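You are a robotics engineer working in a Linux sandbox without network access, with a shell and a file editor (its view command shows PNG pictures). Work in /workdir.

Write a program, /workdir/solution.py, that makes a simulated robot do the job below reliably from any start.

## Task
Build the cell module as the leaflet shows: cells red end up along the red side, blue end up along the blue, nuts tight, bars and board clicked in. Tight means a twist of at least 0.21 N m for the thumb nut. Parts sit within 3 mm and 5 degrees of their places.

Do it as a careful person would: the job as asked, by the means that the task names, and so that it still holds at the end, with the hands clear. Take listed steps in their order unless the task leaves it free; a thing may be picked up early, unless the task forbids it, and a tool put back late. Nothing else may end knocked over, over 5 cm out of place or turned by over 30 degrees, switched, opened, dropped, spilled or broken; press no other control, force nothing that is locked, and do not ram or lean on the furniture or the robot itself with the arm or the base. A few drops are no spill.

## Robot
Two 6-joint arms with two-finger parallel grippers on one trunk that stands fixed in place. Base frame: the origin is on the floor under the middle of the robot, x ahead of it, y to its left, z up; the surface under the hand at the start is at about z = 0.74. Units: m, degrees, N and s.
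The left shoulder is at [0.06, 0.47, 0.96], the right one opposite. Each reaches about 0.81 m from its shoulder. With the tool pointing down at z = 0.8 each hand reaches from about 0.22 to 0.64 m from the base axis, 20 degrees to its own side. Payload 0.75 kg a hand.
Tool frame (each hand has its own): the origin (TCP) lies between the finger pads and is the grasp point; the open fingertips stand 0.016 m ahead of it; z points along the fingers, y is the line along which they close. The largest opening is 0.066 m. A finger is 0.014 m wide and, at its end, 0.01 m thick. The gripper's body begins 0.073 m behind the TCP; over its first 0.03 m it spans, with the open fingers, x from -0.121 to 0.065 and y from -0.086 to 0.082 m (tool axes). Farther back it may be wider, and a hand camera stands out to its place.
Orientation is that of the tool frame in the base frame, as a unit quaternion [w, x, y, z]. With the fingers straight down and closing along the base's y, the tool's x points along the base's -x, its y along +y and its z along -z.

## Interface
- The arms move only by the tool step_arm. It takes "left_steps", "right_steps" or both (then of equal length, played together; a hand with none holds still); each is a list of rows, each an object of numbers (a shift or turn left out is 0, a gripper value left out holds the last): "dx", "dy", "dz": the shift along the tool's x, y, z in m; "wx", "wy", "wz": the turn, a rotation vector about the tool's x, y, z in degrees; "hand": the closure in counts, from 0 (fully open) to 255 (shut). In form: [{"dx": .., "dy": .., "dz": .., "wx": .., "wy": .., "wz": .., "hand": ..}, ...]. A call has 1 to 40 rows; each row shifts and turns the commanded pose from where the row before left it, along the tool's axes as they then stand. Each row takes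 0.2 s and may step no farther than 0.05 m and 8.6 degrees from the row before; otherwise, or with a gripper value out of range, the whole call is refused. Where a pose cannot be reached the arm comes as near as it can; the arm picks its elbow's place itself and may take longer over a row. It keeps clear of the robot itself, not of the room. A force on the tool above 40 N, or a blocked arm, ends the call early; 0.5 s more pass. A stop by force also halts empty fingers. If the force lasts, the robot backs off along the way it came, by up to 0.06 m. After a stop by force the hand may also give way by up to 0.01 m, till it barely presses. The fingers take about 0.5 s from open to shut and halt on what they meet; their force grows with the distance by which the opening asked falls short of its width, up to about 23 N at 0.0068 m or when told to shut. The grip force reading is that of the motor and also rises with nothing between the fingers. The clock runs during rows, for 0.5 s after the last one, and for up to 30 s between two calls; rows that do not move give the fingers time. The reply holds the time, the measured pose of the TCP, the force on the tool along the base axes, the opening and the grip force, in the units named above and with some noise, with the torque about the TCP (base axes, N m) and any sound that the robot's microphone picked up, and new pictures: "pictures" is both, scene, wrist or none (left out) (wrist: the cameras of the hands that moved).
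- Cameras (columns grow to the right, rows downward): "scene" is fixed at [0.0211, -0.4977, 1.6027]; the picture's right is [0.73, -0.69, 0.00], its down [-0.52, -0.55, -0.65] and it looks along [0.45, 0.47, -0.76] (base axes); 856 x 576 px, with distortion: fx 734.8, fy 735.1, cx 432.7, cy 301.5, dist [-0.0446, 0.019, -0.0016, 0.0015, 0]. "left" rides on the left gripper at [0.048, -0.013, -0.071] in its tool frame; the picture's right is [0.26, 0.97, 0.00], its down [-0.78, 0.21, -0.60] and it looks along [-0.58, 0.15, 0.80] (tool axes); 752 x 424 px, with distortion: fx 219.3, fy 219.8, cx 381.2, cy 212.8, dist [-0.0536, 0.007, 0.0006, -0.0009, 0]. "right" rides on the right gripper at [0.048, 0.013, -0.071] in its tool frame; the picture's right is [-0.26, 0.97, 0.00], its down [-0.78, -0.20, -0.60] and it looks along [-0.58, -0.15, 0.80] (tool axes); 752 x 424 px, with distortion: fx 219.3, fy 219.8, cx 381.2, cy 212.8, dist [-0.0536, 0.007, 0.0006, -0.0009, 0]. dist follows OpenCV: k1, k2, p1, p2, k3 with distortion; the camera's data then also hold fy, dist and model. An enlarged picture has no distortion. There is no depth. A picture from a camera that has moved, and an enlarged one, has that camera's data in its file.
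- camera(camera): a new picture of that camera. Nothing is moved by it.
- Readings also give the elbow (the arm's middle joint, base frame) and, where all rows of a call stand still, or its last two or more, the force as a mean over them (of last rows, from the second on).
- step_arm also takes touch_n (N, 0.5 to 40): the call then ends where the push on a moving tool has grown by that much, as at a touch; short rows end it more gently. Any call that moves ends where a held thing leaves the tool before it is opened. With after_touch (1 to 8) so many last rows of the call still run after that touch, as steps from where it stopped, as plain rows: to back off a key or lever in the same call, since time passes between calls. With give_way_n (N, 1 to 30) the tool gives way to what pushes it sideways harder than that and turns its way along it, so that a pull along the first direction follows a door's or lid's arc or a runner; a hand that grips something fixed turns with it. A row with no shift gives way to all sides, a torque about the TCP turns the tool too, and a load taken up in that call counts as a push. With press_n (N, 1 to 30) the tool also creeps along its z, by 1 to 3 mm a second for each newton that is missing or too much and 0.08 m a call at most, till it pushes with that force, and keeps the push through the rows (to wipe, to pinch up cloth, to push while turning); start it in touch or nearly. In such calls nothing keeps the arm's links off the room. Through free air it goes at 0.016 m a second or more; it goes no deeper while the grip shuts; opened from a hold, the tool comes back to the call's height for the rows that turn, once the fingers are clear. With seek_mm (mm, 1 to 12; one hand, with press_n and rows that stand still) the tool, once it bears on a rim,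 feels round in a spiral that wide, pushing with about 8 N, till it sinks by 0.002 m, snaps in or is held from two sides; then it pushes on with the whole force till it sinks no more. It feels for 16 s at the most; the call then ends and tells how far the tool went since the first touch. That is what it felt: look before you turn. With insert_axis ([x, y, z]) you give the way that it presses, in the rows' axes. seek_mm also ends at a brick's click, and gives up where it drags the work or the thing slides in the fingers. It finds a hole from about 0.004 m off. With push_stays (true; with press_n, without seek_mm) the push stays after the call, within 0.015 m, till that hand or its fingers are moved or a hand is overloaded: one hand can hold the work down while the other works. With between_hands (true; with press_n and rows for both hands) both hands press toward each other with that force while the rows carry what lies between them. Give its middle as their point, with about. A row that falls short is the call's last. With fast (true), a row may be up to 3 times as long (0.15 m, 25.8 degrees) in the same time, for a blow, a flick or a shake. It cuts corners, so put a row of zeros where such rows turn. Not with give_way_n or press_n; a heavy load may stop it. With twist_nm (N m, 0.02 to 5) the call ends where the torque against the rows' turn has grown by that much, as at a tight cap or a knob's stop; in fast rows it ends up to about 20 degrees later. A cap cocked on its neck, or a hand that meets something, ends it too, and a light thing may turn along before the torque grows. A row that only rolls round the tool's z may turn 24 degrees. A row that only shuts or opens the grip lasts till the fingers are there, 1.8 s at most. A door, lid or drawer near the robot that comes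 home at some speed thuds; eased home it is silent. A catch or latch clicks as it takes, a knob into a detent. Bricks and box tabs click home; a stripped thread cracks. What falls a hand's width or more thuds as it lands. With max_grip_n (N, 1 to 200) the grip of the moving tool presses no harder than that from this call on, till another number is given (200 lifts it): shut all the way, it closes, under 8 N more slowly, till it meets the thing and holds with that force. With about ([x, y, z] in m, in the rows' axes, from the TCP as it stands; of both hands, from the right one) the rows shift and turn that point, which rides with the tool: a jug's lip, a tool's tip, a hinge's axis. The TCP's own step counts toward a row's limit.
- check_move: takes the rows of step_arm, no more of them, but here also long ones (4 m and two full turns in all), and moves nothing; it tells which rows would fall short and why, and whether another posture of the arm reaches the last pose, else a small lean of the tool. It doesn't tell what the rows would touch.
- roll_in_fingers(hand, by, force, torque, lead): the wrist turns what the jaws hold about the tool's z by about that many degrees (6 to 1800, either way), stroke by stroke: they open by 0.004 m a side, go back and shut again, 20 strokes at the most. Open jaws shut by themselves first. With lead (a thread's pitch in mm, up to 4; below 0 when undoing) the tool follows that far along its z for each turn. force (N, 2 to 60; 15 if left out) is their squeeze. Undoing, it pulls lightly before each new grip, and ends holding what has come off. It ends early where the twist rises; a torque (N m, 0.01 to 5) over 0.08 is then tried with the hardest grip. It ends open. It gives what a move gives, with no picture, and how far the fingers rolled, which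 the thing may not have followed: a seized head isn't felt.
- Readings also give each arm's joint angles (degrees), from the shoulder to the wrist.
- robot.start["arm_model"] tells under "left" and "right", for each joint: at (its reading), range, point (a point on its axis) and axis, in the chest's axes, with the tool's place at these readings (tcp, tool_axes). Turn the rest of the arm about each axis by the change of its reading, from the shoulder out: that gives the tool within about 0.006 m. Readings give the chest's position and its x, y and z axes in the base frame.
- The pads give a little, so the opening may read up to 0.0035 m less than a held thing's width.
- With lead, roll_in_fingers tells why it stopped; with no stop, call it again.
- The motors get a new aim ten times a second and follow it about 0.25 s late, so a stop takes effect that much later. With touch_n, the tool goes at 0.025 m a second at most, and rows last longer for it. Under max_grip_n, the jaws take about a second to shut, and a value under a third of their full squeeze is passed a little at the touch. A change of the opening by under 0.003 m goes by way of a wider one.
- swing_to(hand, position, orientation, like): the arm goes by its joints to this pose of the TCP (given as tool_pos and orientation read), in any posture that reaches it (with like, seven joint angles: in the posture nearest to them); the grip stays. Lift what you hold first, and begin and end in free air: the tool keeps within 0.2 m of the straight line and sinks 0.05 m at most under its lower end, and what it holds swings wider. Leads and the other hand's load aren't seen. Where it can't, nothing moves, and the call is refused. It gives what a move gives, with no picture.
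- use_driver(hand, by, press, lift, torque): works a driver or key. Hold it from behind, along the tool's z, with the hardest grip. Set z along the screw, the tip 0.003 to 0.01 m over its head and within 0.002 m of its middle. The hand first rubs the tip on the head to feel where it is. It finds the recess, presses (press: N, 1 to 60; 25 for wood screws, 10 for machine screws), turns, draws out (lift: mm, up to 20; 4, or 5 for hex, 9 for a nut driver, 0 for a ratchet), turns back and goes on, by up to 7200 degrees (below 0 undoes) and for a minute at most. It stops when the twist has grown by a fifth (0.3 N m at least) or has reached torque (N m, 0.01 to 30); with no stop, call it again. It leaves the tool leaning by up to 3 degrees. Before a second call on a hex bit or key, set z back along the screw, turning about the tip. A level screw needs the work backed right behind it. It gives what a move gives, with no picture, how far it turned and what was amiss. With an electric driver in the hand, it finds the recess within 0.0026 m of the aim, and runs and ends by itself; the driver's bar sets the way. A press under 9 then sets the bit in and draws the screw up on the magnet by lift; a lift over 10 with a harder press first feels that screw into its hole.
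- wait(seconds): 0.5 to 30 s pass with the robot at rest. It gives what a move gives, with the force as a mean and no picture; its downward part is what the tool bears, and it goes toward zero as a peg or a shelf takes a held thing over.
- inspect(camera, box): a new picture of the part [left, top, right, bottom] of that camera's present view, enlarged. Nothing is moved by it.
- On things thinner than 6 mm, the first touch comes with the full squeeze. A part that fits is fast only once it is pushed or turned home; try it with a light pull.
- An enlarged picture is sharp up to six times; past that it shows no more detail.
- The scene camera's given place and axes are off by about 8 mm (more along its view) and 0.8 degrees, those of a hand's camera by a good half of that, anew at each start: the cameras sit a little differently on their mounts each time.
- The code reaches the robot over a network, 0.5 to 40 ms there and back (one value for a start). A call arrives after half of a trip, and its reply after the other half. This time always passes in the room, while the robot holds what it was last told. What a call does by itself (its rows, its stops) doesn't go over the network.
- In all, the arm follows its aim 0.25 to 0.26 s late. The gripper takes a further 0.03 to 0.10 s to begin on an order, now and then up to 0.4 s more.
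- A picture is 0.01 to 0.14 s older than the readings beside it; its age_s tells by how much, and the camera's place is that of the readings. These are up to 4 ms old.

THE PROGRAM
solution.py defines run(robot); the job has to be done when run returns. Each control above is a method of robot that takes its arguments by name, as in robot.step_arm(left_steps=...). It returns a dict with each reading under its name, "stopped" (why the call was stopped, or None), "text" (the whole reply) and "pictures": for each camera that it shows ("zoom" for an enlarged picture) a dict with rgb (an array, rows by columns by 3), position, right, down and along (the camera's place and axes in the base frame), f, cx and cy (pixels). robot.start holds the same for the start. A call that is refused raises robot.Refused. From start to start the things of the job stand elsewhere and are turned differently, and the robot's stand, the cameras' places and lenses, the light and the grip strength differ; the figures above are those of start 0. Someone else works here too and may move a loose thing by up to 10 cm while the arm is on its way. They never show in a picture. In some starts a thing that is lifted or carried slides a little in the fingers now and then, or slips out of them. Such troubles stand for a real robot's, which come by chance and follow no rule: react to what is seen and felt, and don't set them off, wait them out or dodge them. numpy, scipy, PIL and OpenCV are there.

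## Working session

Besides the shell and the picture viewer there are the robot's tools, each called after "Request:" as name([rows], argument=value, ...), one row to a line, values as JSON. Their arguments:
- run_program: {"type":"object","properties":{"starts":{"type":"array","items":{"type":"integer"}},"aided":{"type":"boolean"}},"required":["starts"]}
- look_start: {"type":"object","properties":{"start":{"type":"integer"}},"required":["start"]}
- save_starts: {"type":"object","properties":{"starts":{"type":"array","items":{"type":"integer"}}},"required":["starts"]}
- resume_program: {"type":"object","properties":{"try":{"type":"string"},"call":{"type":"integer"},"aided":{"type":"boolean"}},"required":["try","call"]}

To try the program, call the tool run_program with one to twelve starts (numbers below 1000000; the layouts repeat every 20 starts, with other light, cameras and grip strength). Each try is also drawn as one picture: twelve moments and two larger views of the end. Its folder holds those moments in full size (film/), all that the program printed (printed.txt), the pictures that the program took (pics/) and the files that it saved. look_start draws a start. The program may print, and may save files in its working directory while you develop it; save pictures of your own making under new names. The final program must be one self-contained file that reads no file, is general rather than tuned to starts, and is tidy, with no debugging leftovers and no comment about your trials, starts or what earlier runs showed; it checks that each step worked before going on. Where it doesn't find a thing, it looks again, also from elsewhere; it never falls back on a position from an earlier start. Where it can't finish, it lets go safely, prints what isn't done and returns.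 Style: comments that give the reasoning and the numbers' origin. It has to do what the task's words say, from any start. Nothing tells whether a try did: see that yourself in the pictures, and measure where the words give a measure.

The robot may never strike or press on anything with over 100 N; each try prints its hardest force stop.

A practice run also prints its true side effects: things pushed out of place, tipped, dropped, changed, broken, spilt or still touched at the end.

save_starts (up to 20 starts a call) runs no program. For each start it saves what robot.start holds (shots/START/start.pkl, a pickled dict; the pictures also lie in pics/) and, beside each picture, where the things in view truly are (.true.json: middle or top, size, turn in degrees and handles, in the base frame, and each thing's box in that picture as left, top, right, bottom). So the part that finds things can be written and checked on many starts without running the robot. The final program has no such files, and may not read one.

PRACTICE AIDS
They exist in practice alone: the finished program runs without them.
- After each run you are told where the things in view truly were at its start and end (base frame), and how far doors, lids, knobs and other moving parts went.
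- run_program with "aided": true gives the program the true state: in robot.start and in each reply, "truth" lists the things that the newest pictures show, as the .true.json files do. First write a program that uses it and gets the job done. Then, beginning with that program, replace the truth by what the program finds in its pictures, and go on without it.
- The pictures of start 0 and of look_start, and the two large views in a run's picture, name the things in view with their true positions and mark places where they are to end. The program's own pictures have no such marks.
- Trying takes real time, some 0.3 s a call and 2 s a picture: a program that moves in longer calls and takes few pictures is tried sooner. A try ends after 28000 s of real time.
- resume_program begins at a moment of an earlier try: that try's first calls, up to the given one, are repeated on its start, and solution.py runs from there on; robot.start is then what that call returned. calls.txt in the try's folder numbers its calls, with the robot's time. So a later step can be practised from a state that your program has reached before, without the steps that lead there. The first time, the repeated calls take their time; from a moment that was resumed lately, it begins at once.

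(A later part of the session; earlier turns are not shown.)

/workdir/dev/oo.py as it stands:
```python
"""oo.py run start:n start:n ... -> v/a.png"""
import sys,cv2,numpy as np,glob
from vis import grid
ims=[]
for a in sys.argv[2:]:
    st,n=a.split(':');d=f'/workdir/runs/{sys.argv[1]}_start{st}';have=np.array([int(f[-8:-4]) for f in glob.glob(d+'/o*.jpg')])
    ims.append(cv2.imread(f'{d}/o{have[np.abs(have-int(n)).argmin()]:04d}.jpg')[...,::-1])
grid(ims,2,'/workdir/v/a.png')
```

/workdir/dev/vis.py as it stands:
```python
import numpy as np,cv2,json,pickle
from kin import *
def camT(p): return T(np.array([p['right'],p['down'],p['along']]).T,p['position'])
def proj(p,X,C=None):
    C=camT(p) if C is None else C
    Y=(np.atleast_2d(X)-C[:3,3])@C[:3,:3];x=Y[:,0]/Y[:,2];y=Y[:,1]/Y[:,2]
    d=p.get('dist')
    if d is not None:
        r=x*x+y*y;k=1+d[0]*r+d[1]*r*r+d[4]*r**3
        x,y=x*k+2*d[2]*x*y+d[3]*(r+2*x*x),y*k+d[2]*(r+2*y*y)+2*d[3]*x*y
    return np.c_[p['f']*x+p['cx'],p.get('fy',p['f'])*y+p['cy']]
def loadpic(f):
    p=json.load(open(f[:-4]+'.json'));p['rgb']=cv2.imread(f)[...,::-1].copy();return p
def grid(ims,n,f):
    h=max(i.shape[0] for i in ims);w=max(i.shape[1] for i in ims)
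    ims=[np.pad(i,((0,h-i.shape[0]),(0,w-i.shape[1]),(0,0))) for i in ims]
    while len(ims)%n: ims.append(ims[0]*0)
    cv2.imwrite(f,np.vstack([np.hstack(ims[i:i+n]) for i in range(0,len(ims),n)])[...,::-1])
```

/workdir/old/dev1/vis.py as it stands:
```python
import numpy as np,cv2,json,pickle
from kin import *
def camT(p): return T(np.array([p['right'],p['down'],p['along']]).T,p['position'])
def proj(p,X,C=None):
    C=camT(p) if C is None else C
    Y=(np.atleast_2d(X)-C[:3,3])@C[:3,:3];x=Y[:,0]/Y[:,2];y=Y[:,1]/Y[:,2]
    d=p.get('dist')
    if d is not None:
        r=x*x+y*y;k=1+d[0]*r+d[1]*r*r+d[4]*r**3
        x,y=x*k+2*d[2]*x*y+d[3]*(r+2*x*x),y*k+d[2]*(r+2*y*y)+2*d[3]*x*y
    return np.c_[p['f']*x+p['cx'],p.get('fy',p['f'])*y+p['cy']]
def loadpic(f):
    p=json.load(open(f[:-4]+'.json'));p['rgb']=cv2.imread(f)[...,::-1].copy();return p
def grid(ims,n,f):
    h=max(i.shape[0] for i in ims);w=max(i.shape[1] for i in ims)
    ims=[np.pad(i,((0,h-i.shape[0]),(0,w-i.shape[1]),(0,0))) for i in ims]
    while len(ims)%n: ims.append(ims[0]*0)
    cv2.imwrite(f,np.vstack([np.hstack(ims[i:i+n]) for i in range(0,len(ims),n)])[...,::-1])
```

```bash
cd /workdir; dev/W 028 204 1100 1152 180; awk '{n=substr($1,2)+0; if (n>=31 && n<=37) print}' runs/028_start209/spy.txt | cut -c1-130;  awk '{n=substr($1,2)+0; if (n>=29 && n<=53) print}' runs/028_start211/spy.txt | cut -c1-130; python dev/oo.py 028 209:33 209:35 211:31 211:33 211:37 211:39
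```

```text
   look#1104 3 top=0.90/0.31/0.2 red bar=0.64/0.84/0.3 
1109 t=1685 took blue bar [-0.3 2.2 2.0|-0.2 -0.2 0.1] 0.0118
   look#1111 1 blue bar=1.00/0.92/0.6 
1111 t=1686 deliver left 0 0.3797 inf
   look#1115 7 blue bar=0.89/1.00/0.7 
   look#1117 5 blue bar=0.79/0.99/0.6 
1118 t=1702 above [1.6 0.4 9.9|0.1 0.0 0.0]
  !#1122 heard: snap
1122 t=1705 sunk [1.4 -0.8 0.4|-0.1 -0.1 0.2] 1
   look#1126 7 nut=0.65/0.95/0.8 
1126 t=1709 left [0.2 0.0 0.1|-0.0 0.5 -0.0] verdict 3 2
1126 t=1709 fetch board left 40 cost 9.804 (601.4 32.1 763.8)
1136 t=1724 took board [-4.8 -2.2 -3.6|0.3 -0.4 -0.0] 0.0388
   look#1138 2 board=0.58/0.93/0.6 
1138 t=1726 deliver left 40 inf inf
   look#1142 2 board=1.00/0.75/0.7 
   bare 1 160
   look#1152 0 board=0.47/0.72/1.0 
1152 t=1747 fetch board right 40 cost 9.542 (338.2 -33.7 754.9)
  #31 t=92 step_arm l 25  [0.5177, 0.0388, 0.9481] F [-6.9, 5.4, -0.4] w 0.066 
  #32 t=94 step_arm l 4  [0.5164, 0.0419, 0.8938] F [12.7, -10.6, 2.7] w 0.066 
  #34 t=96 step_arm l 8  [0.5173, 0.0404, 0.8148] F [0.9, 0.0, 5.7] w 0.0382 
  #36 t=98 step_arm l 5  [0.5191, 0.039, 0.8061] F [-11.7, 10.1, -2.2] w 0.0382 stops so far: 1, the hardest at 40 N / stopped in 
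  #37 t=101 step_arm l 9  [0.5188, 0.0399, 0.9559] F [10.8, -8.9, 1.0] w 0.0382 stops so far: 1, the hardest at 40 N
  #29 t=86 step_arm l 19  [0.5661, -0.0014, 0.9553] F [-17.3, 18.5, -3.1] w 0.0658 
  #30 t=88 step_arm l 4  [0.561, -0.0023, 0.8805] F [22.8, -22.3, -3.1] w 0.0658 
  #32 t=90 step_arm l 8  [0.5574, 0.0001, 0.8298] F [3.1, -2.4, 4.8] w 0.0379 
  #34 t=94 step_arm l 8  [0.5611, -0.003, 0.9596] F [-17.9, 17.8, -4.6] w 0.0379 
  #35 t=96 step_arm l 3  [0.634, 0.0366, 0.9588] F [-19.6, 17.2, -2.1] w 0.0656 
  #36 t=98 step_arm l 4  [0.63, 0.0308, 0.8941] F [9.9, -7.2, 2.4] w 0.0656 
  #38 t=101 step_arm l 8  [0.6257, 0.0324, 0.8321] F [3.0, -2.6, 3.9] w 0.0379 
  #40 t=103 step_arm l 5  [0.6386, 0.0258, 0.8105] F [-26.5, 23.1, 8.5] w 0.0379 
  #41 t=104 step_arm l 3  [0.6361, 0.0292, 0.7858] F [-5.3, 2.9, 2.8] w 0.0379 
  #42 t=105 step_arm l 3  [0.6395, 0.0272, 0.8056] F [10.5, -8.5, 0.3] w 0.0379 stops so far: 1, the hardest at 40 N / stopped in 
  #43 t=108 step_arm l 10  [0.6404, 0.0264, 0.9731] F [-19.9, 16.3, -2.6] w 0.0379 stops so far: 1, the hardest at 40 N
  #44 t=111 step_arm l 2  [0.6221, 0.0384, 0.9596] F [15.7, -12.5, -1.5] w 0.0661 stops so far: 1, the hardest at 40 N
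  #45 t=112 step_arm l 4  [0.6206, 0.0363, 0.9022] F [12.1, -11.0, 1.4] w 0.0661 stops so far: 1, the hardest at 40 N
  #47 t=115 step_arm l 8  [0.6204, 0.0354, 0.8352] F [1.9, -2.7, 4.4] w 0.0381 stops so far: 1, the hardest at 40 N
  #49 t=117 step_arm l 5  [0.619, 0.0373, 0.8028] F [-8.3, 6.4, 4.5] w 0.0381 stops so far: 1, the hardest at 40 N
  #50 t=118 step_arm l 3  [0.6216, 0.036, 0.7985] F [-5.1, 5.4, 5.1] w 0.0381 stops so far: 1, the hardest at 40 N
  #51 t=120 step_arm l 3  [0.6192, 0.0391, 0.7911] F [-5.6, 5.5, 4.0] w 0.0381 stops so far: 1, the hardest at 40 N
  #52 t=120 step_arm l 1  [0.6197, 0.0391, 0.7901] F [10.6, -10.0, 3.2] w 0.0243 stops so far: 1, the hardest at 40 N
  #53 t=122 step_arm l 5  [0.6175, 0.0413, 0.8058] F [6.6, -6.5, -10.3] w 0.0243 stops so far: 1, the hardest at 40 N
```

View /workdir/v/a.png

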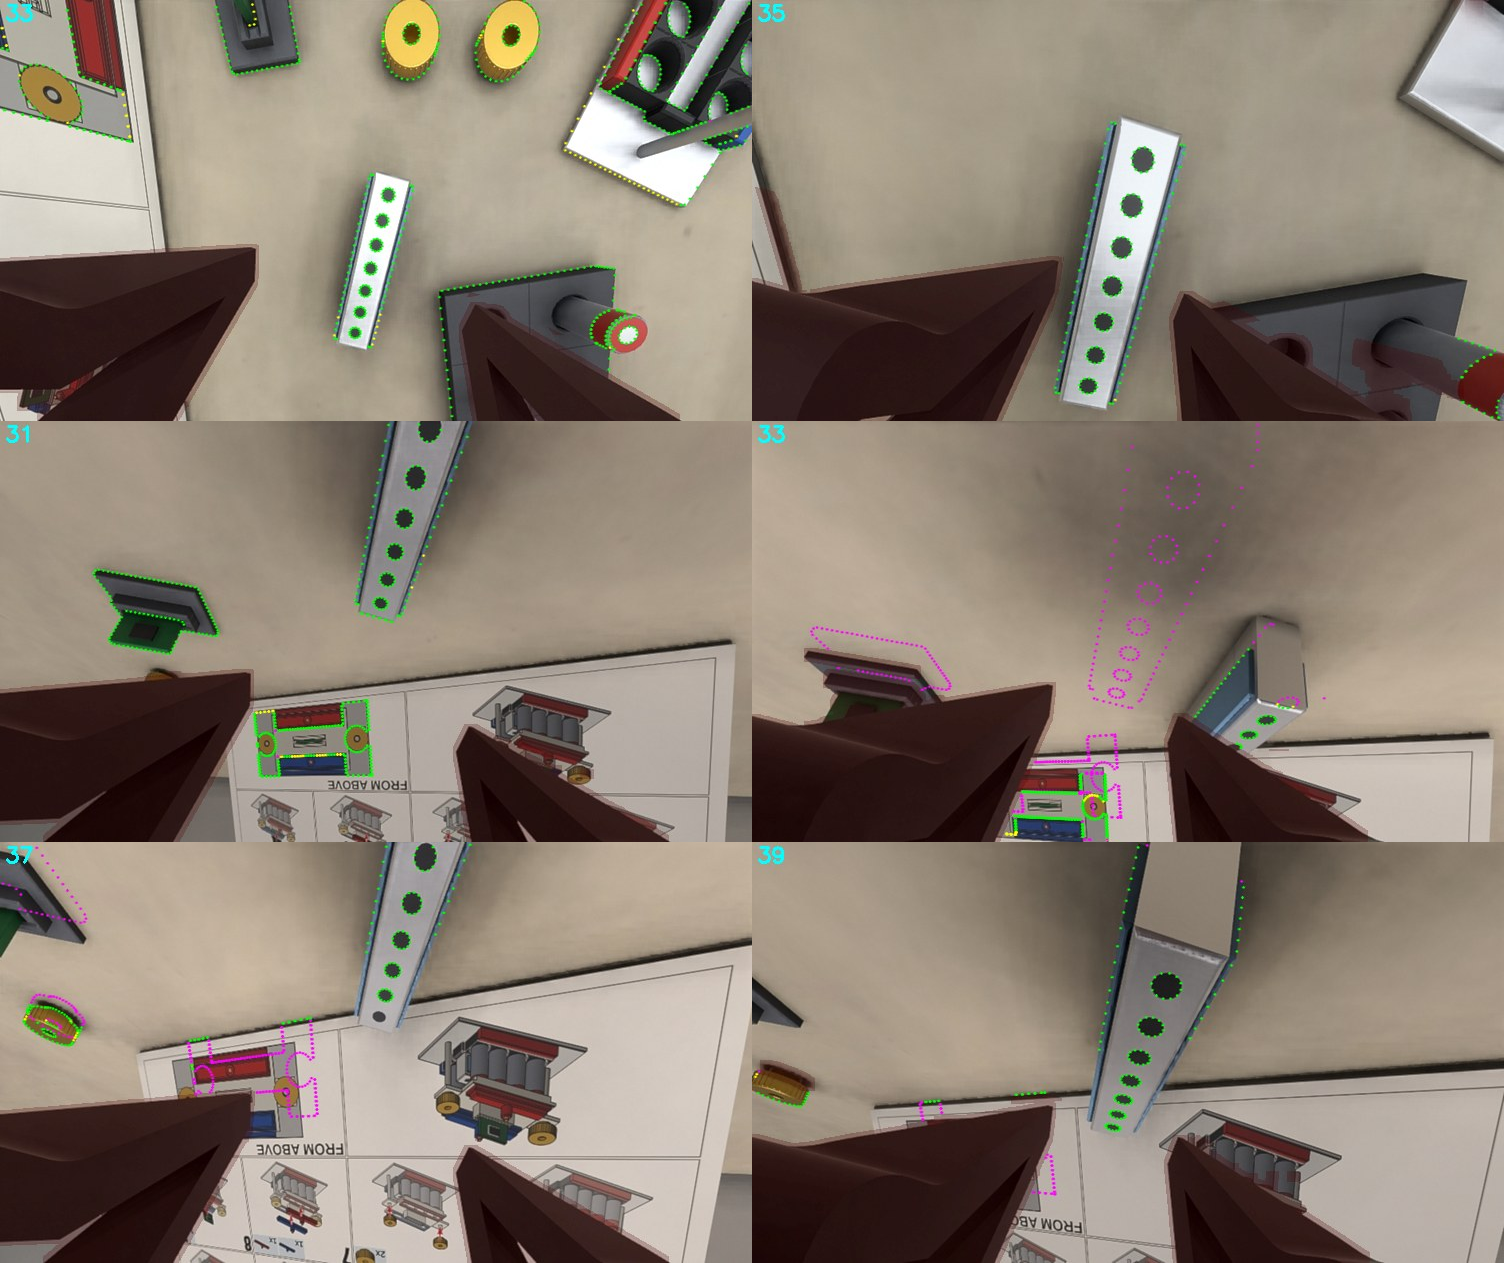

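```bash
cd /workdir && wc -l src/*.py && cat solution.py && ls runs | tail -15 && diff -r old/src_028 src | head -200
```

```text
    99 src/p1_geom.py
   197 src/p2_shapes.py
   320 src/p3_view.py
    78 src/p4_kin.py
   470 src/p5_map.py
    73 src/p6_eye.py
   305 src/p7_arm.py
   229 src/p8_plan.py
   781 src/p9_job.py
  2552 total
import sys
sys.path.insert(0,'/workdir/dev')
from harness import whole
def run(robot): whole(robot)
026_start116
026_start117
027_start0
028_start200
028_start201
028_start202
028_start203
028_start204
028_start205
028_start206
028_start207
028_start208
028_start209
028_start210
028_start211
diff -r old/src_028/p5_map.py src/p5_map.py
131c131
<         self.tumbled = set()
---
>         self.tumbled, self.lost = set(), []
142a143,148
>     def forget(self, part):
>         """Drop a part that isn't where it was; that place remains the first one to search."""
>         part.local, part.parent = part.pose, None
>         self.lost.append(part)
>         self.remove(part)
> 
355a362,363
>         # What seems to lean on the leaflet is printed on it.
>         buried |= slanted and clearance(solid, self.parts("leaflet")) < 0.01
459c467
<             if replaced or self.lacks(part.kind) < 0 or verdicts[part] == GONE and part not in unsettled:
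---
>             if replaced or self.lacks(part.kind) < 0:
460a469,470
>             elif verdicts[part] == GONE and part not in unsettled:
>                 self.forget(part)
diff -r old/src_028/p9_job.py src/p9_job.py
40,41c40,41
<         "bars": [Seat("red bar", (0, -FRAMES_Y, DECK), 4.8, 18), Seat("blue bar", (0, FRAMES_Y, DECK), 4.8, 18)],
<         "board": [Seat("board", (0, 0, 89), 10, 18)],
---
>         "bars": [Seat("red bar", (0, -FRAMES_Y, DECK), 4.8, 12), Seat("blue bar", (0, FRAMES_Y, DECK), 4.8, 12)],
>         "board": [Seat("board", (0, 0, 89), 10, 12)],
50c50
<         self.to_do, self.clues, self.shunned, self.missing = list(self.steps), [], [], 0
---
>         self.to_do, self.shunned, self.missing = list(self.steps), [], 0
115,116c115,117
<         views = [(self.nearest_arm(spot), spot, 0.33, roll) for spot in self.clues for roll in (0, 80, -80)]
<         arms = self.arms if self.clues and self.clues[0][1] > 0 else self.arms[::-1]
---
>         clues = [part.middle for part in self.world.lost[::-1] if self.world.lacks(part.kind)][:3]
>         views = [(self.nearest_arm(spot), spot, 0.33, roll) for roll in (0, 80, -80) for spot in clues]
>         arms = self.arms if clues and clues[0][1] > 0 else self.arms[::-1]
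119c120
<         self.clues, examined = [], []
---
>         self.world.lost, examined = [], []
162a164
>                 self.world.verdicts[arm.held] = THERE
194d195
<         where = part.middle
197d197
<             self.clues.append(where)
395c395
<         for _ in range(8):
---
>         for attempt in range(7):
396a397,400
>             # A push on the rim may swing the part between the pads; then it has to be taken up afresh.
>             if attempt == 6 or attempt and (self.world.verdicts.get(part) != THERE or arm.slid(planned)):
>                 arm.fumbled = True
>                 raise Trouble(f"the {seat.kind} wouldn't go in")
417,418d420
<         else:
<             raise Trouble(f"the {seat.kind} wouldn't go in")
440d441
<         self.clues.append(part.middle)
442c443
<         self.world.remove(part)
---
>         self.world.forget(part)
456c457
<         height = arm.sink(part.pose @ way, seat.force)
---
>         height = arm.sink(part.pose @ way, seat.force + 6)
666a668,669
>         if arm.fumbled:
>             return self.lay_aside(arm, target)
675,676c678,679
<         # A part that hangs badly, or that the other hand has just failed to take, is taken up afresh.
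<         for _, grasp in () if arm.slid() or arm.fumbled else self.takings(arm, arm.grasp, target):
---
>         # A part that hangs badly is taken up afresh.
>         for _, grasp in () if arm.slid() else self.takings(arm, arm.grasp, target):
```

```bash
cd /workdir && cat src/p9_job.py | sed -n 1,400p
```

```text
# ---------------------------------------------------------------- the job

# Spots on a hand's own side (x, y), with the camera's distance and the hand's roll for each. The first
# set covers the work area; the second looks behind things and out to the table's edges.
SURVEY = ((0.37, 0.04, 0.36, 0), (0.6, 0.04, 0.36, 30), (0.57, 0.33, 0.35, -45), (0.38, 0.33, 0.36, -100),
          (0.28, 0.14, 0.3, -60), (0.45, 0.14, 0.3, 80))
FARTHER = ((0.3, 0.5, 0.34, 0), (0.55, 0.52, 0.34, 40), (0.7, 0.3, 0.32, 0), (0.68, 0.1, 0.3, -50),
           (0.5, 0.0, 0.28, -90), (0.5, 0.25, 0.28, 100))
# In mm: the top's upper face over the table, the height over it at which a nut meets the thread, and its pitch.
DECK, THREAD, LEAD = 80.9, 8, 1.25
# A stroke of three quarters of a turn: the jaws then shut across any offset that the last stroke
# had along them, so the nut stays on the wrist's axis and the module isn't walked over the table.
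STROKE = 270 * DEG
# In N m. The task asks for 0.21 at the nut, and the wrist's reading includes up to 0.15 of friction.
# A weak grip may slip on the nut before TIGHT is read; a reading that stays over FIRM then has to do.
TIGHT, FIRM = 0.4, 0.3
# The parts that click in, and where they are pressed.
CLICKING = {"red bar": "bar's back", "blue bar": "bar's back", "board": "board's edge"}


class Seat:
    """A part's place in the module: its pose on the holder, how far below its rim that lies (both
    given in mm), and the push in N that takes it home."""

    def __init__(self, kind, place, depth, force, rest=np.eye(4)):
        self.kind, self.local, self.rest = kind, shift(*np.array(place) * MM) @ rest, rest
        self.depth, self.force, self.part = depth * MM, force, None


def leaflet_steps():
    """The leaflet's steps, in order; the seats within one step may be filled in any order."""
    return {
        "cooling strip": [Seat("strip", (0, 0, 6), 14, 4)],
        "cells, red end up": [Seat("cell", (x, -SOCKETS_Y, 6), 14, 4) for x in SOCKETS_X],
        "cells, blue end up": [Seat("cell", (x, SOCKETS_Y, 6), 14, 4, FLIP) for x in SOCKETS_X],
        "top holder": [Seat("top", (0, 0, 68), 21, 6)],
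        "nuts": [Seat("nut", (s * STUDS_X, 0, DECK + THREAD), 7.5, 4) for s in SIDES],
        "bars": [Seat("red bar", (0, -FRAMES_Y, DECK), 4.8, 12), Seat("blue bar", (0, FRAMES_Y, DECK), 4.8, 12)],
        "board": [Seat("board", (0, 0, 89), 10, 12)],
    }


class Job:
    def __init__(self, robot):
        self.robot, self.world, self.steps = robot, Map(), leaflet_steps()
        self.arms = [Arm(robot, self.world, side) for side in ("left", "right")]
        self.arms[0].other, self.arms[1].other = self.arms[::-1]
        self.to_do, self.shunned, self.missing = list(self.steps), [], 0

    @property
    def holder(self):
        if self.world.lacks("holder"):
            raise Trouble("the black holder isn't to be seen")
        return self.world.parts("holder")[0]

    def loose(self, kind):
        return [part for part in self.world.parts(kind) if part.parent is None]

    def filled(self, kinds):
        return [seat for step in self.steps.values() for seat in step if seat.part and seat.kind in kinds]

    def snaps(self):
        return sum(arm.snaps for arm in self.arms)

    def note(self, *words):
        pass

    def show(self, view):
        pass

    # ------------------------------------------------------------ looking

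    def look(self, arm):
        view = arm.view()
        self.world.study(view)
        return view

    def look_at(self, arm, spot, distance, roll):
        """Bring a camera over a spot on the table, if the arm can. Returns whether it did."""
        tool = arm.viewpoint(np.array([*spot[:2], TABLE]), distance, roll * arm.outward * DEG)
        if tool is None or clearance(Solid(hand_shape(66), tool), self.world.parts("leaflet")) < 0.01:
            return False
        arm.travel(tool, 0, hand=None if arm.held else WIDEST)
        return True

    def nearest_arm(self, spot):
        return self.arms[int(spot[1] < 0)]

    def survey(self):
        """Each hand maps its half of the table, which also calibrates its arm and camera."""
        for arm in self.arms[::-1]:
            for n, (x, y, distance, roll) in enumerate(SURVEY):
                if self.look_at(arm, (x, arm.outward * y), distance, roll):
                    view = arm.view()
                    if n in (0, 3):
                        arm.find_mount(view)
                    self.world.study(view)
        # What only one picture has shown may be a look-alike, such as a part that is printed on the leaflet.
        for part in self.world.parts():
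            arm = self.nearest_arm(part.middle)
            for roll in (0, 70):
                if part.kind in CARRIED and part.sightings < 2 and self.look_at(arm, part.middle, 0.33, roll):
                    self.look(arm)
            if part.kind in CARRIED and part.sightings < 2 and part in self.world.parts():
                self.note("phantom", part.kind, part.middle)
                self.world.remove(part)

    def lacking(self):
        return sum(self.world.lacks(kind) for kind in SHAPES if kind != "leaflet")

    def search(self):
        """Look for what the map lacks: first where it was last known to be, then all over the table."""
        clues = [part.middle for part in self.world.lost[::-1] if self.world.lacks(part.kind)][:3]
        views = [(self.nearest_arm(spot), spot, 0.33, roll) for roll in (0, 80, -80) for spot in clues]
        arms = self.arms if clues and clues[0][1] > 0 else self.arms[::-1]
        for places in (SURVEY, FARTHER):
            views += [(arm, (x, arm.outward * y), distance, roll) for arm in arms for x, y, distance, roll in places]
        self.world.lost, examined = [], []
        for arm, spot, distance, roll in views:
            if self.lacking() and self.look_at(arm, spot, distance, roll):
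                view = self.look(arm)
                for kind in filter(self.world.lacks, CARRIED):
                    self.examine(view, kind, examined)
        self.missing = self.lacking()
        self.note("searched", [kind for kind in SHAPES if self.world.lacks(kind)])

    def examine(self, view, kind, examined):
        """One picture can't tell how a fallen part lies, so what looks like one is viewed from three
        sides, each some 22 degrees off the upright."""
        score, where, _ = self.world.best_guess([view], kind)
        if score < 1.15:
            return
        spot = apply(where, SHAPES[kind].middle)
        if sum(norm(spot - other) < 0.04 for other in examined) > 1:
            return
        examined.append(spot)
        arm, views = self.nearest_arm(spot), [view]
        ahead = rz(np.arctan2(*(spot - arm.shoulder)[1::-1]))
        for offset, roll in (((-0.02, 0.11, 0), 0), ((-0.02, -0.11, 0), 0), ((-0.1, 0, 0), 75)):
            if self.look_at(arm, spot + ahead @ offset, 0.28, roll):
                views.append(self.look(arm))
        score, where, doubt = self.world.best_guess(views[-3:], kind, spot)
        if score > 1.45 and self.world.lacks(kind):
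            self.world.enter(views[-1], kind, where, doubt / 9)
            self.world.tumbled.add(kind)
            self.note("recognised", kind, score)

    def watch(self, arm):
        """Look at the held part and at what lies under it on the table. Returns the view."""
        view = self.look(arm)
        if self.world.verdicts.get(arm.held) != THERE:
            self.find_held(view, arm)
        return view

    def find_held(self, view, arm):
        """A held part that doesn't show where it was has slid or swung in the fingers, so it is sought
        farther afield. Returns whether it was found."""
        doubt = self.world.doubt.copy()
        for slide, pivot in ((5 * MM, 10 * DEG), (9 * MM, 30 * DEG)):
            self.loosen_held(arm, slide, pivot)
            if self.world.locate(view, arm.held, strict=True) == THERE:
                self.world.verdicts[arm.held] = THERE
                self.note("slid", gap(arm.held.local, inv(arm.grasp.local)))
                return True
            self.world.doubt = doubt.copy()
        self.note("held part not found")
        return False

    def spot_held(self, looker, holder):
        """Look at a held part up in the air, with either hand's camera. Returns whether it showed."""
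        view = looker.view()
        found = self.world.locate(view, holder.held) == THERE
        found = found or holder.held.kind == "cell" and self.find_held(view, holder)
        self.show(view)
        return found

    def check_module(self, arm):
        """If the last picture didn't show the module where the map has it, find it anew from above."""
        bodies = [self.holder] + [seat.part for seat in self.filled(["top"])]
        verdicts = [self.world.verdicts.get(part, UNSEEN) for part in bodies]
        members = [part for part, verdict in self.world.verdicts.items() if verdict == THERE and part.parent in bodies]
        if THERE in verdicts or max(verdicts) == UNSEEN or len(members) > 2 * (GONE in verdicts):
            return
        for slide, roll in itertools.product((0.008, 0.025, 0.06), (0, 70)):
            if self.look_at(arm, self.holder.middle, 0.36, roll) and self.world.seek(arm.view(), bodies[-1], slide):
                self.look(arm)
                break
        raise Trouble("the module wasn't where it had been seen")

    # ------------------------------------------------------------ taking and leaving

    def approach(self, arm, part, way, opening):
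        """Look at a part before the hand comes nearer: it may have been moved, or another put beside it."""
        self.look(arm)
        if part not in self.world.parts():
            raise Trouble(f"the {part.kind} was no longer where it had been seen")
        if not clearance(Solid(hand_shape(round(opening / MM) - 4), part.pose @ way), self.world.solids(but=[part])):
            raise Trouble(f"there was no room for the fingers beside the {part.kind}")

    def take(self, arm, part, station, grasp):
        tool = station.best(arm, grasp)[1]
        opening, way = grasp.opening(tool, station.where, True), inv(part.pose) @ tool
        arm.travel(tool, 0.11, hand=WIDEST)
        self.approach(arm, part, way, opening)
        arm.descend(part.pose @ way, 0.036, 0.11, hand=opening)
        self.approach(arm, part, way, opening)
        arm.descend(part.pose @ way, 0.008, 0.036, pace=0.008)
        arm.descend(part.pose @ way, 0, 0.008, pace=0.004)
        if norm(gap(arm.tool.pose, part.pose @ way)[:3]) > 3 * MM:
            arm.glide(part.pose @ way, pace=0.004)
        try:
            self.close_on(arm, part, grasp, opening)
        except Trouble:
            self.lose(part)
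            raise
        arm.descend(arm.tool.pose, 0.03, 0, pace=0.008)
        self.watch(arm)

    def close_on(self, arm, part, grasp, opening):
        """The jaws centre the part and square it up; along the pads it stays where it was."""
        ideal, pinch = inv(grasp.local), shift(*grasp.pinch)
        off = min((gap(inv(arm.tool.pose) @ part.pose @ same @ pinch, ideal @ pinch) for same in alike(part.kind)),
                  key=norm)
        arm.grip(0)
        self.note("took", part.kind, off, arm.opening)
        if not arm.grips(grasp.width):
            arm.grip(opening)
            raise Trouble(f"the {part.kind} wasn't between the fingers")
        arm.held, arm.grasp, arm.fumbled = part, grasp, False
        self.world.tumbled.discard(part.kind)
        local = nudged(ideal @ pinch, off * (1, 0, 1, 0, 1, 0)) @ inv(pinch)
        self.world.attach(part, arm.tool, local, np.zeros((6, 6)))
        self.loosen_held(arm, 1.2 * MM, 2.5 * DEG)

    def loosen_held(self, arm, slide, pivot):
        """A held part can slide along the pads and pivot between them; it gives little in other ways."""
        lever = carry(arm.held.local[:3, 3] - PINCH)
        twist = 0.8 if arm.held.kind.endswith("bar") else 0.15
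        doubt = spread(slide, 0.15 * slide, slide, 0.15 * pivot, pivot, twist * pivot)
        self.world.loosen(arm.held, lever @ doubt @ lever.T)

    def let_go(self, arm, parent, where, doubt):
        """Leave the held part at a pose in the parent's frame."""
        arm.relax()
        part, arm.held = arm.held, None
        arm.grip(arm.grasp.width + 5.5 * MM)
        self.world.attach(part, parent, where, doubt)
        return part

    def set_down(self, arm, station):
        part = arm.held
        where = station.best(arm, arm.grasp)[1] @ part.local
        arm.travel(where @ inv(part.local), 0.075)
        self.loosen_held(arm, MM, 2 * DEG)
        if not self.world.bare(self.watch(arm), Solid(part.shape, where)):
            self.shunned.append(where[:3, 3])
            raise Trouble(f"something lay where the {part.kind} was to be put down")
        arm.descend(where @ inv(part.local), 6 * MM, 0.075)
        arm.sink(where @ inv(part.local), 2)
        where[:2, 3] += (part.middle - apply(where, part.shape.middle))[:2]
        self.let_go(arm, None, where, flat_doubt(2 * MM, 2 * DEG))
        arm.descend(arm.tool.pose, 0.035, 0, pace=0.008)
        self.look(arm)

    def clear_away(self, part):
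        """Take up a part in any way at all, to put it where there is more room and reach."""
        source = Station(part.kind, part.pose, self.world.solids(but=[part]), picking=True)
        cost, arm, grasp = choose(self.arms, [source])
        self.shunned.append(part.middle)
        self.note("clear", part.kind, cost, part.middle)
        if cost < np.inf:
            return self.take(arm, part, source, grasp)
        try:
            self.rake(part)
        finally:
            if part in self.world.parts():
                self.lose(part)

    def rakings(self, part):
        """Costs and moves by which a part can be pushed over the table, to more room and nearer an arm."""
        others = self.world.solids(but=[part])
        room = min(clearance(part, others), 3 * MM)
        for angle in np.arange(0, 360, 20) * DEG:
            rooms = []
            for move in np.outer((0.02, 0.04, 0.06, 0.08), rz(angle)[:, 0]):
                rooms.append(clearance(Solid(part.shape, shift(*move) @ part.pose), others, 0.03))
                end = part.middle + move
                if rooms[-1] < room or end[0] < min(part.middle[0], 0.3):
                    break
                if len(rooms) > 1 and rooms[1] > 0:
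                    far = norm((end - self.nearest_arm(end).shoulder)[:2])
                    yield 80 * max(far - 0.5, 0) + 80 * max(abs(end[1]) - 0.45, 0) - 200 * np.mean(rooms), move

    def rake(self, part):
        """Where no grasp is to be had, put the shut fingertips down behind a part and push it along."""
        solids, skin, best = self.world.solids(), apply(part.pose, part.shape.skin), (np.inf,)
        for gain, move in sorted(self.rakings(part), key=first):
            for back, rise in itertools.product((0.016, 0.028, 0.044), (1.5 * MM, 7 * MM, 17 * MM)):
                level = max(skin[:, 2].min(), TABLE) + rise
                if gain + 100 * back < best[0] - 2 and level < skin[:, 2].max() - 2 * MM:
                    start = part.middle + (((skin - part.middle) @ unit(move)).min() - back) * unit(move)
                    station, stroke = Station("point", shift(*start[:2], level), solids), move + back * unit(move)
                    cost, arm, grasp = choose(self.arms, [station])
                    if cost < np.inf:
                        tool = station.best(arm, grasp)[1]
                        hand = Solid(hand_shape(0), shift(*stroke) @ tool)
                        cost += arm.strain(hand.pose) if clearance(hand, self.world.solids(but=[part])) else np.inf
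                        best = min(best, (gain + 100 * back + cost / 2, arm, tool, stroke), key=first)
        if best[0] == np.inf:
            raise Trouble(f"the {part.kind} lies where no hand can get at it")
        _, arm, tool, stroke = best
        way = inv(part.pose) @ tool
        self.note("shove", part.kind, arm.side, tool[2, 2], part.middle, tool[:3, 3], stroke)
        arm.travel(tool, 0.09, hand=WIDEST)
        self.approach(arm, part, way, 4 * MM)
        arm.descend(part.pose @ way, 0.008, 0.09, hand=0)
        arm.descend(part.pose @ way, 0, 0.008, pace=0.004)
        arm.glide(shift(*stroke) @ part.pose @ way, pace=0.004, free=False)
        arm.descend(shift(*-0.01 * unit(stroke)) @ arm.tool.pose, 0.04, 0, pace=0.006)
        part.local = shift(*stroke / 2) @ part.local

    def lay_aside(self, arm, target=None):
        """Put the held part down: upright if it can stand and the hand can manage that, else on its side,
        and at the worst as it hangs in the fingers. It goes within reach of the hand that will bring it to
        its seat or, where it has to be turned over for that, of the other."""
        part, hanging = arm.held, pose(DOWN) @ arm.held.local
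        rests = [rest for rest, _, _ in RESTS[part.kind][part.kind == "board":]]
        rests.append(shift(z=max(-apply(hanging, part.shape.points)[:, 2].min(), 0.018)) @ hanging)
        seater = target and choose(self.arms, [target])[1]
        for rest in rests:
            heirs = [seater if rest[2, 2] * target.where[2, 2] > 0.9 else seater.other] if seater else self.arms
            spots = {spot: least([arm], [spot], arm.grasp) + 2 * min(least(heirs, [spot]), 20)
                     + 20 * min(norm(spot.where[:3, 3] - heir.shoulder) for heir in heirs)
                     for spot in self.spots(part, rest)}
            for spot in sorted(spots, key=spots.get):
                if spot.best(arm, arm.grasp)[0] < np.inf:
                    return self.set_down(arm, spot)
        raise Trouble(f"there is no room to put the {part.kind} down")

    def hand_over(self, giver, grasp, offer, way):
        """Turn a part over: the other hand takes it from another side."""
        taker, part = giver.other, giver.held
        way, opening = giver.grasp.local @ way, min(grasp.width + 0.012, WIDEST)
        giver.travel(offer, 0)
        self.loosen_held(giver, MM, 2 * DEG)
        self.spot_held(giver, giver)
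        if giver.slid():
            return
        taker.parked = False
        taker.swing(part.pose @ way @ shift(z=-STANDOFF), hand=WIDEST)
        # A cell may swing far between the pads, so it has to be seen; other parts are held more squarely.
        giver.offering, seen = True, part.kind != "cell"
        try:
            for back, last in ((0.04, False), (0.01, True)):
                seen |= self.spot_held(taker, giver)
                if giver.slid() or last and not seen:
                    raise Trouble(f"the {part.kind} didn't hang as it should in the other hand")
                taker.glide(part.pose @ way @ shift(z=-back), pace=0.008, hand=opening)
            taker.glide(part.pose @ way, pace=0.004)
            self.close_on(taker, part, grasp, opening)
        finally:
            # Whichever hand is left without the part draws back, before the other moves.
            giver.offering, giver.fumbled, idle = False, not taker.held, giver if taker.held else taker
            idle.held = None
            idle.grip(idle.opening + 0.009)
            idle.glide(idle.tool.pose @ shift(z=-0.05), pace=0.01, free=False)
            idle.park()

    def insert(self, arm, seat, station):
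        """Steer the held part into its seat by sight; where it lands on the rim, lift it and aim anew."""
        part, planned, allowance = arm.held, arm.held.local, np.zeros(2)
        local = inv(self.holder.pose) @ station.best(arm, arm.grasp)[1] @ planned

        def aim(aside=0):
            return self.holder.pose @ shift(*allowance + aside) @ local @ inv(part.local)

        def misfit():
            offset = gap(part.pose @ inv(seat.rest), self.holder.pose @ local @ inv(seat.rest))
            return both(self.holder.pose[:3, :3].T) @ offset

        # A cell is lined up above the others, and keeps 3 mm off the last one and off the strip's pad.
        cell, low = seat.kind == "cell", seat.depth + 0.014
        aside = 3 * MM * cell * np.array([1, np.sign(seat.local[1, 3])])
        heights = (CELL_LENGTH + 0.022, CELL_LENGTH + 0.007, low) if cell else (seat.depth + 0.04, low)
        arm.travel(aim(aside), heights[0])
        self.loosen_held(arm, MM, 2 * DEG)
        self.watch(arm)
        self.check_module(arm)
        if arm.slid(planned):
            return
        for start, to in itertools.pairwise(heights):
            arm.descend(aim(aside), to, start)
        for attempt in range(7):
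            self.watch(arm)
            # A push on the rim may swing the part between the pads; then it has to be taken up afresh.
            if attempt == 6 or attempt and (self.world.verdicts.get(part) != THERE or arm.slid(planned)):
                arm.fumbled = True
                raise Trouble(f"the {seat.kind} wouldn't go in")
```

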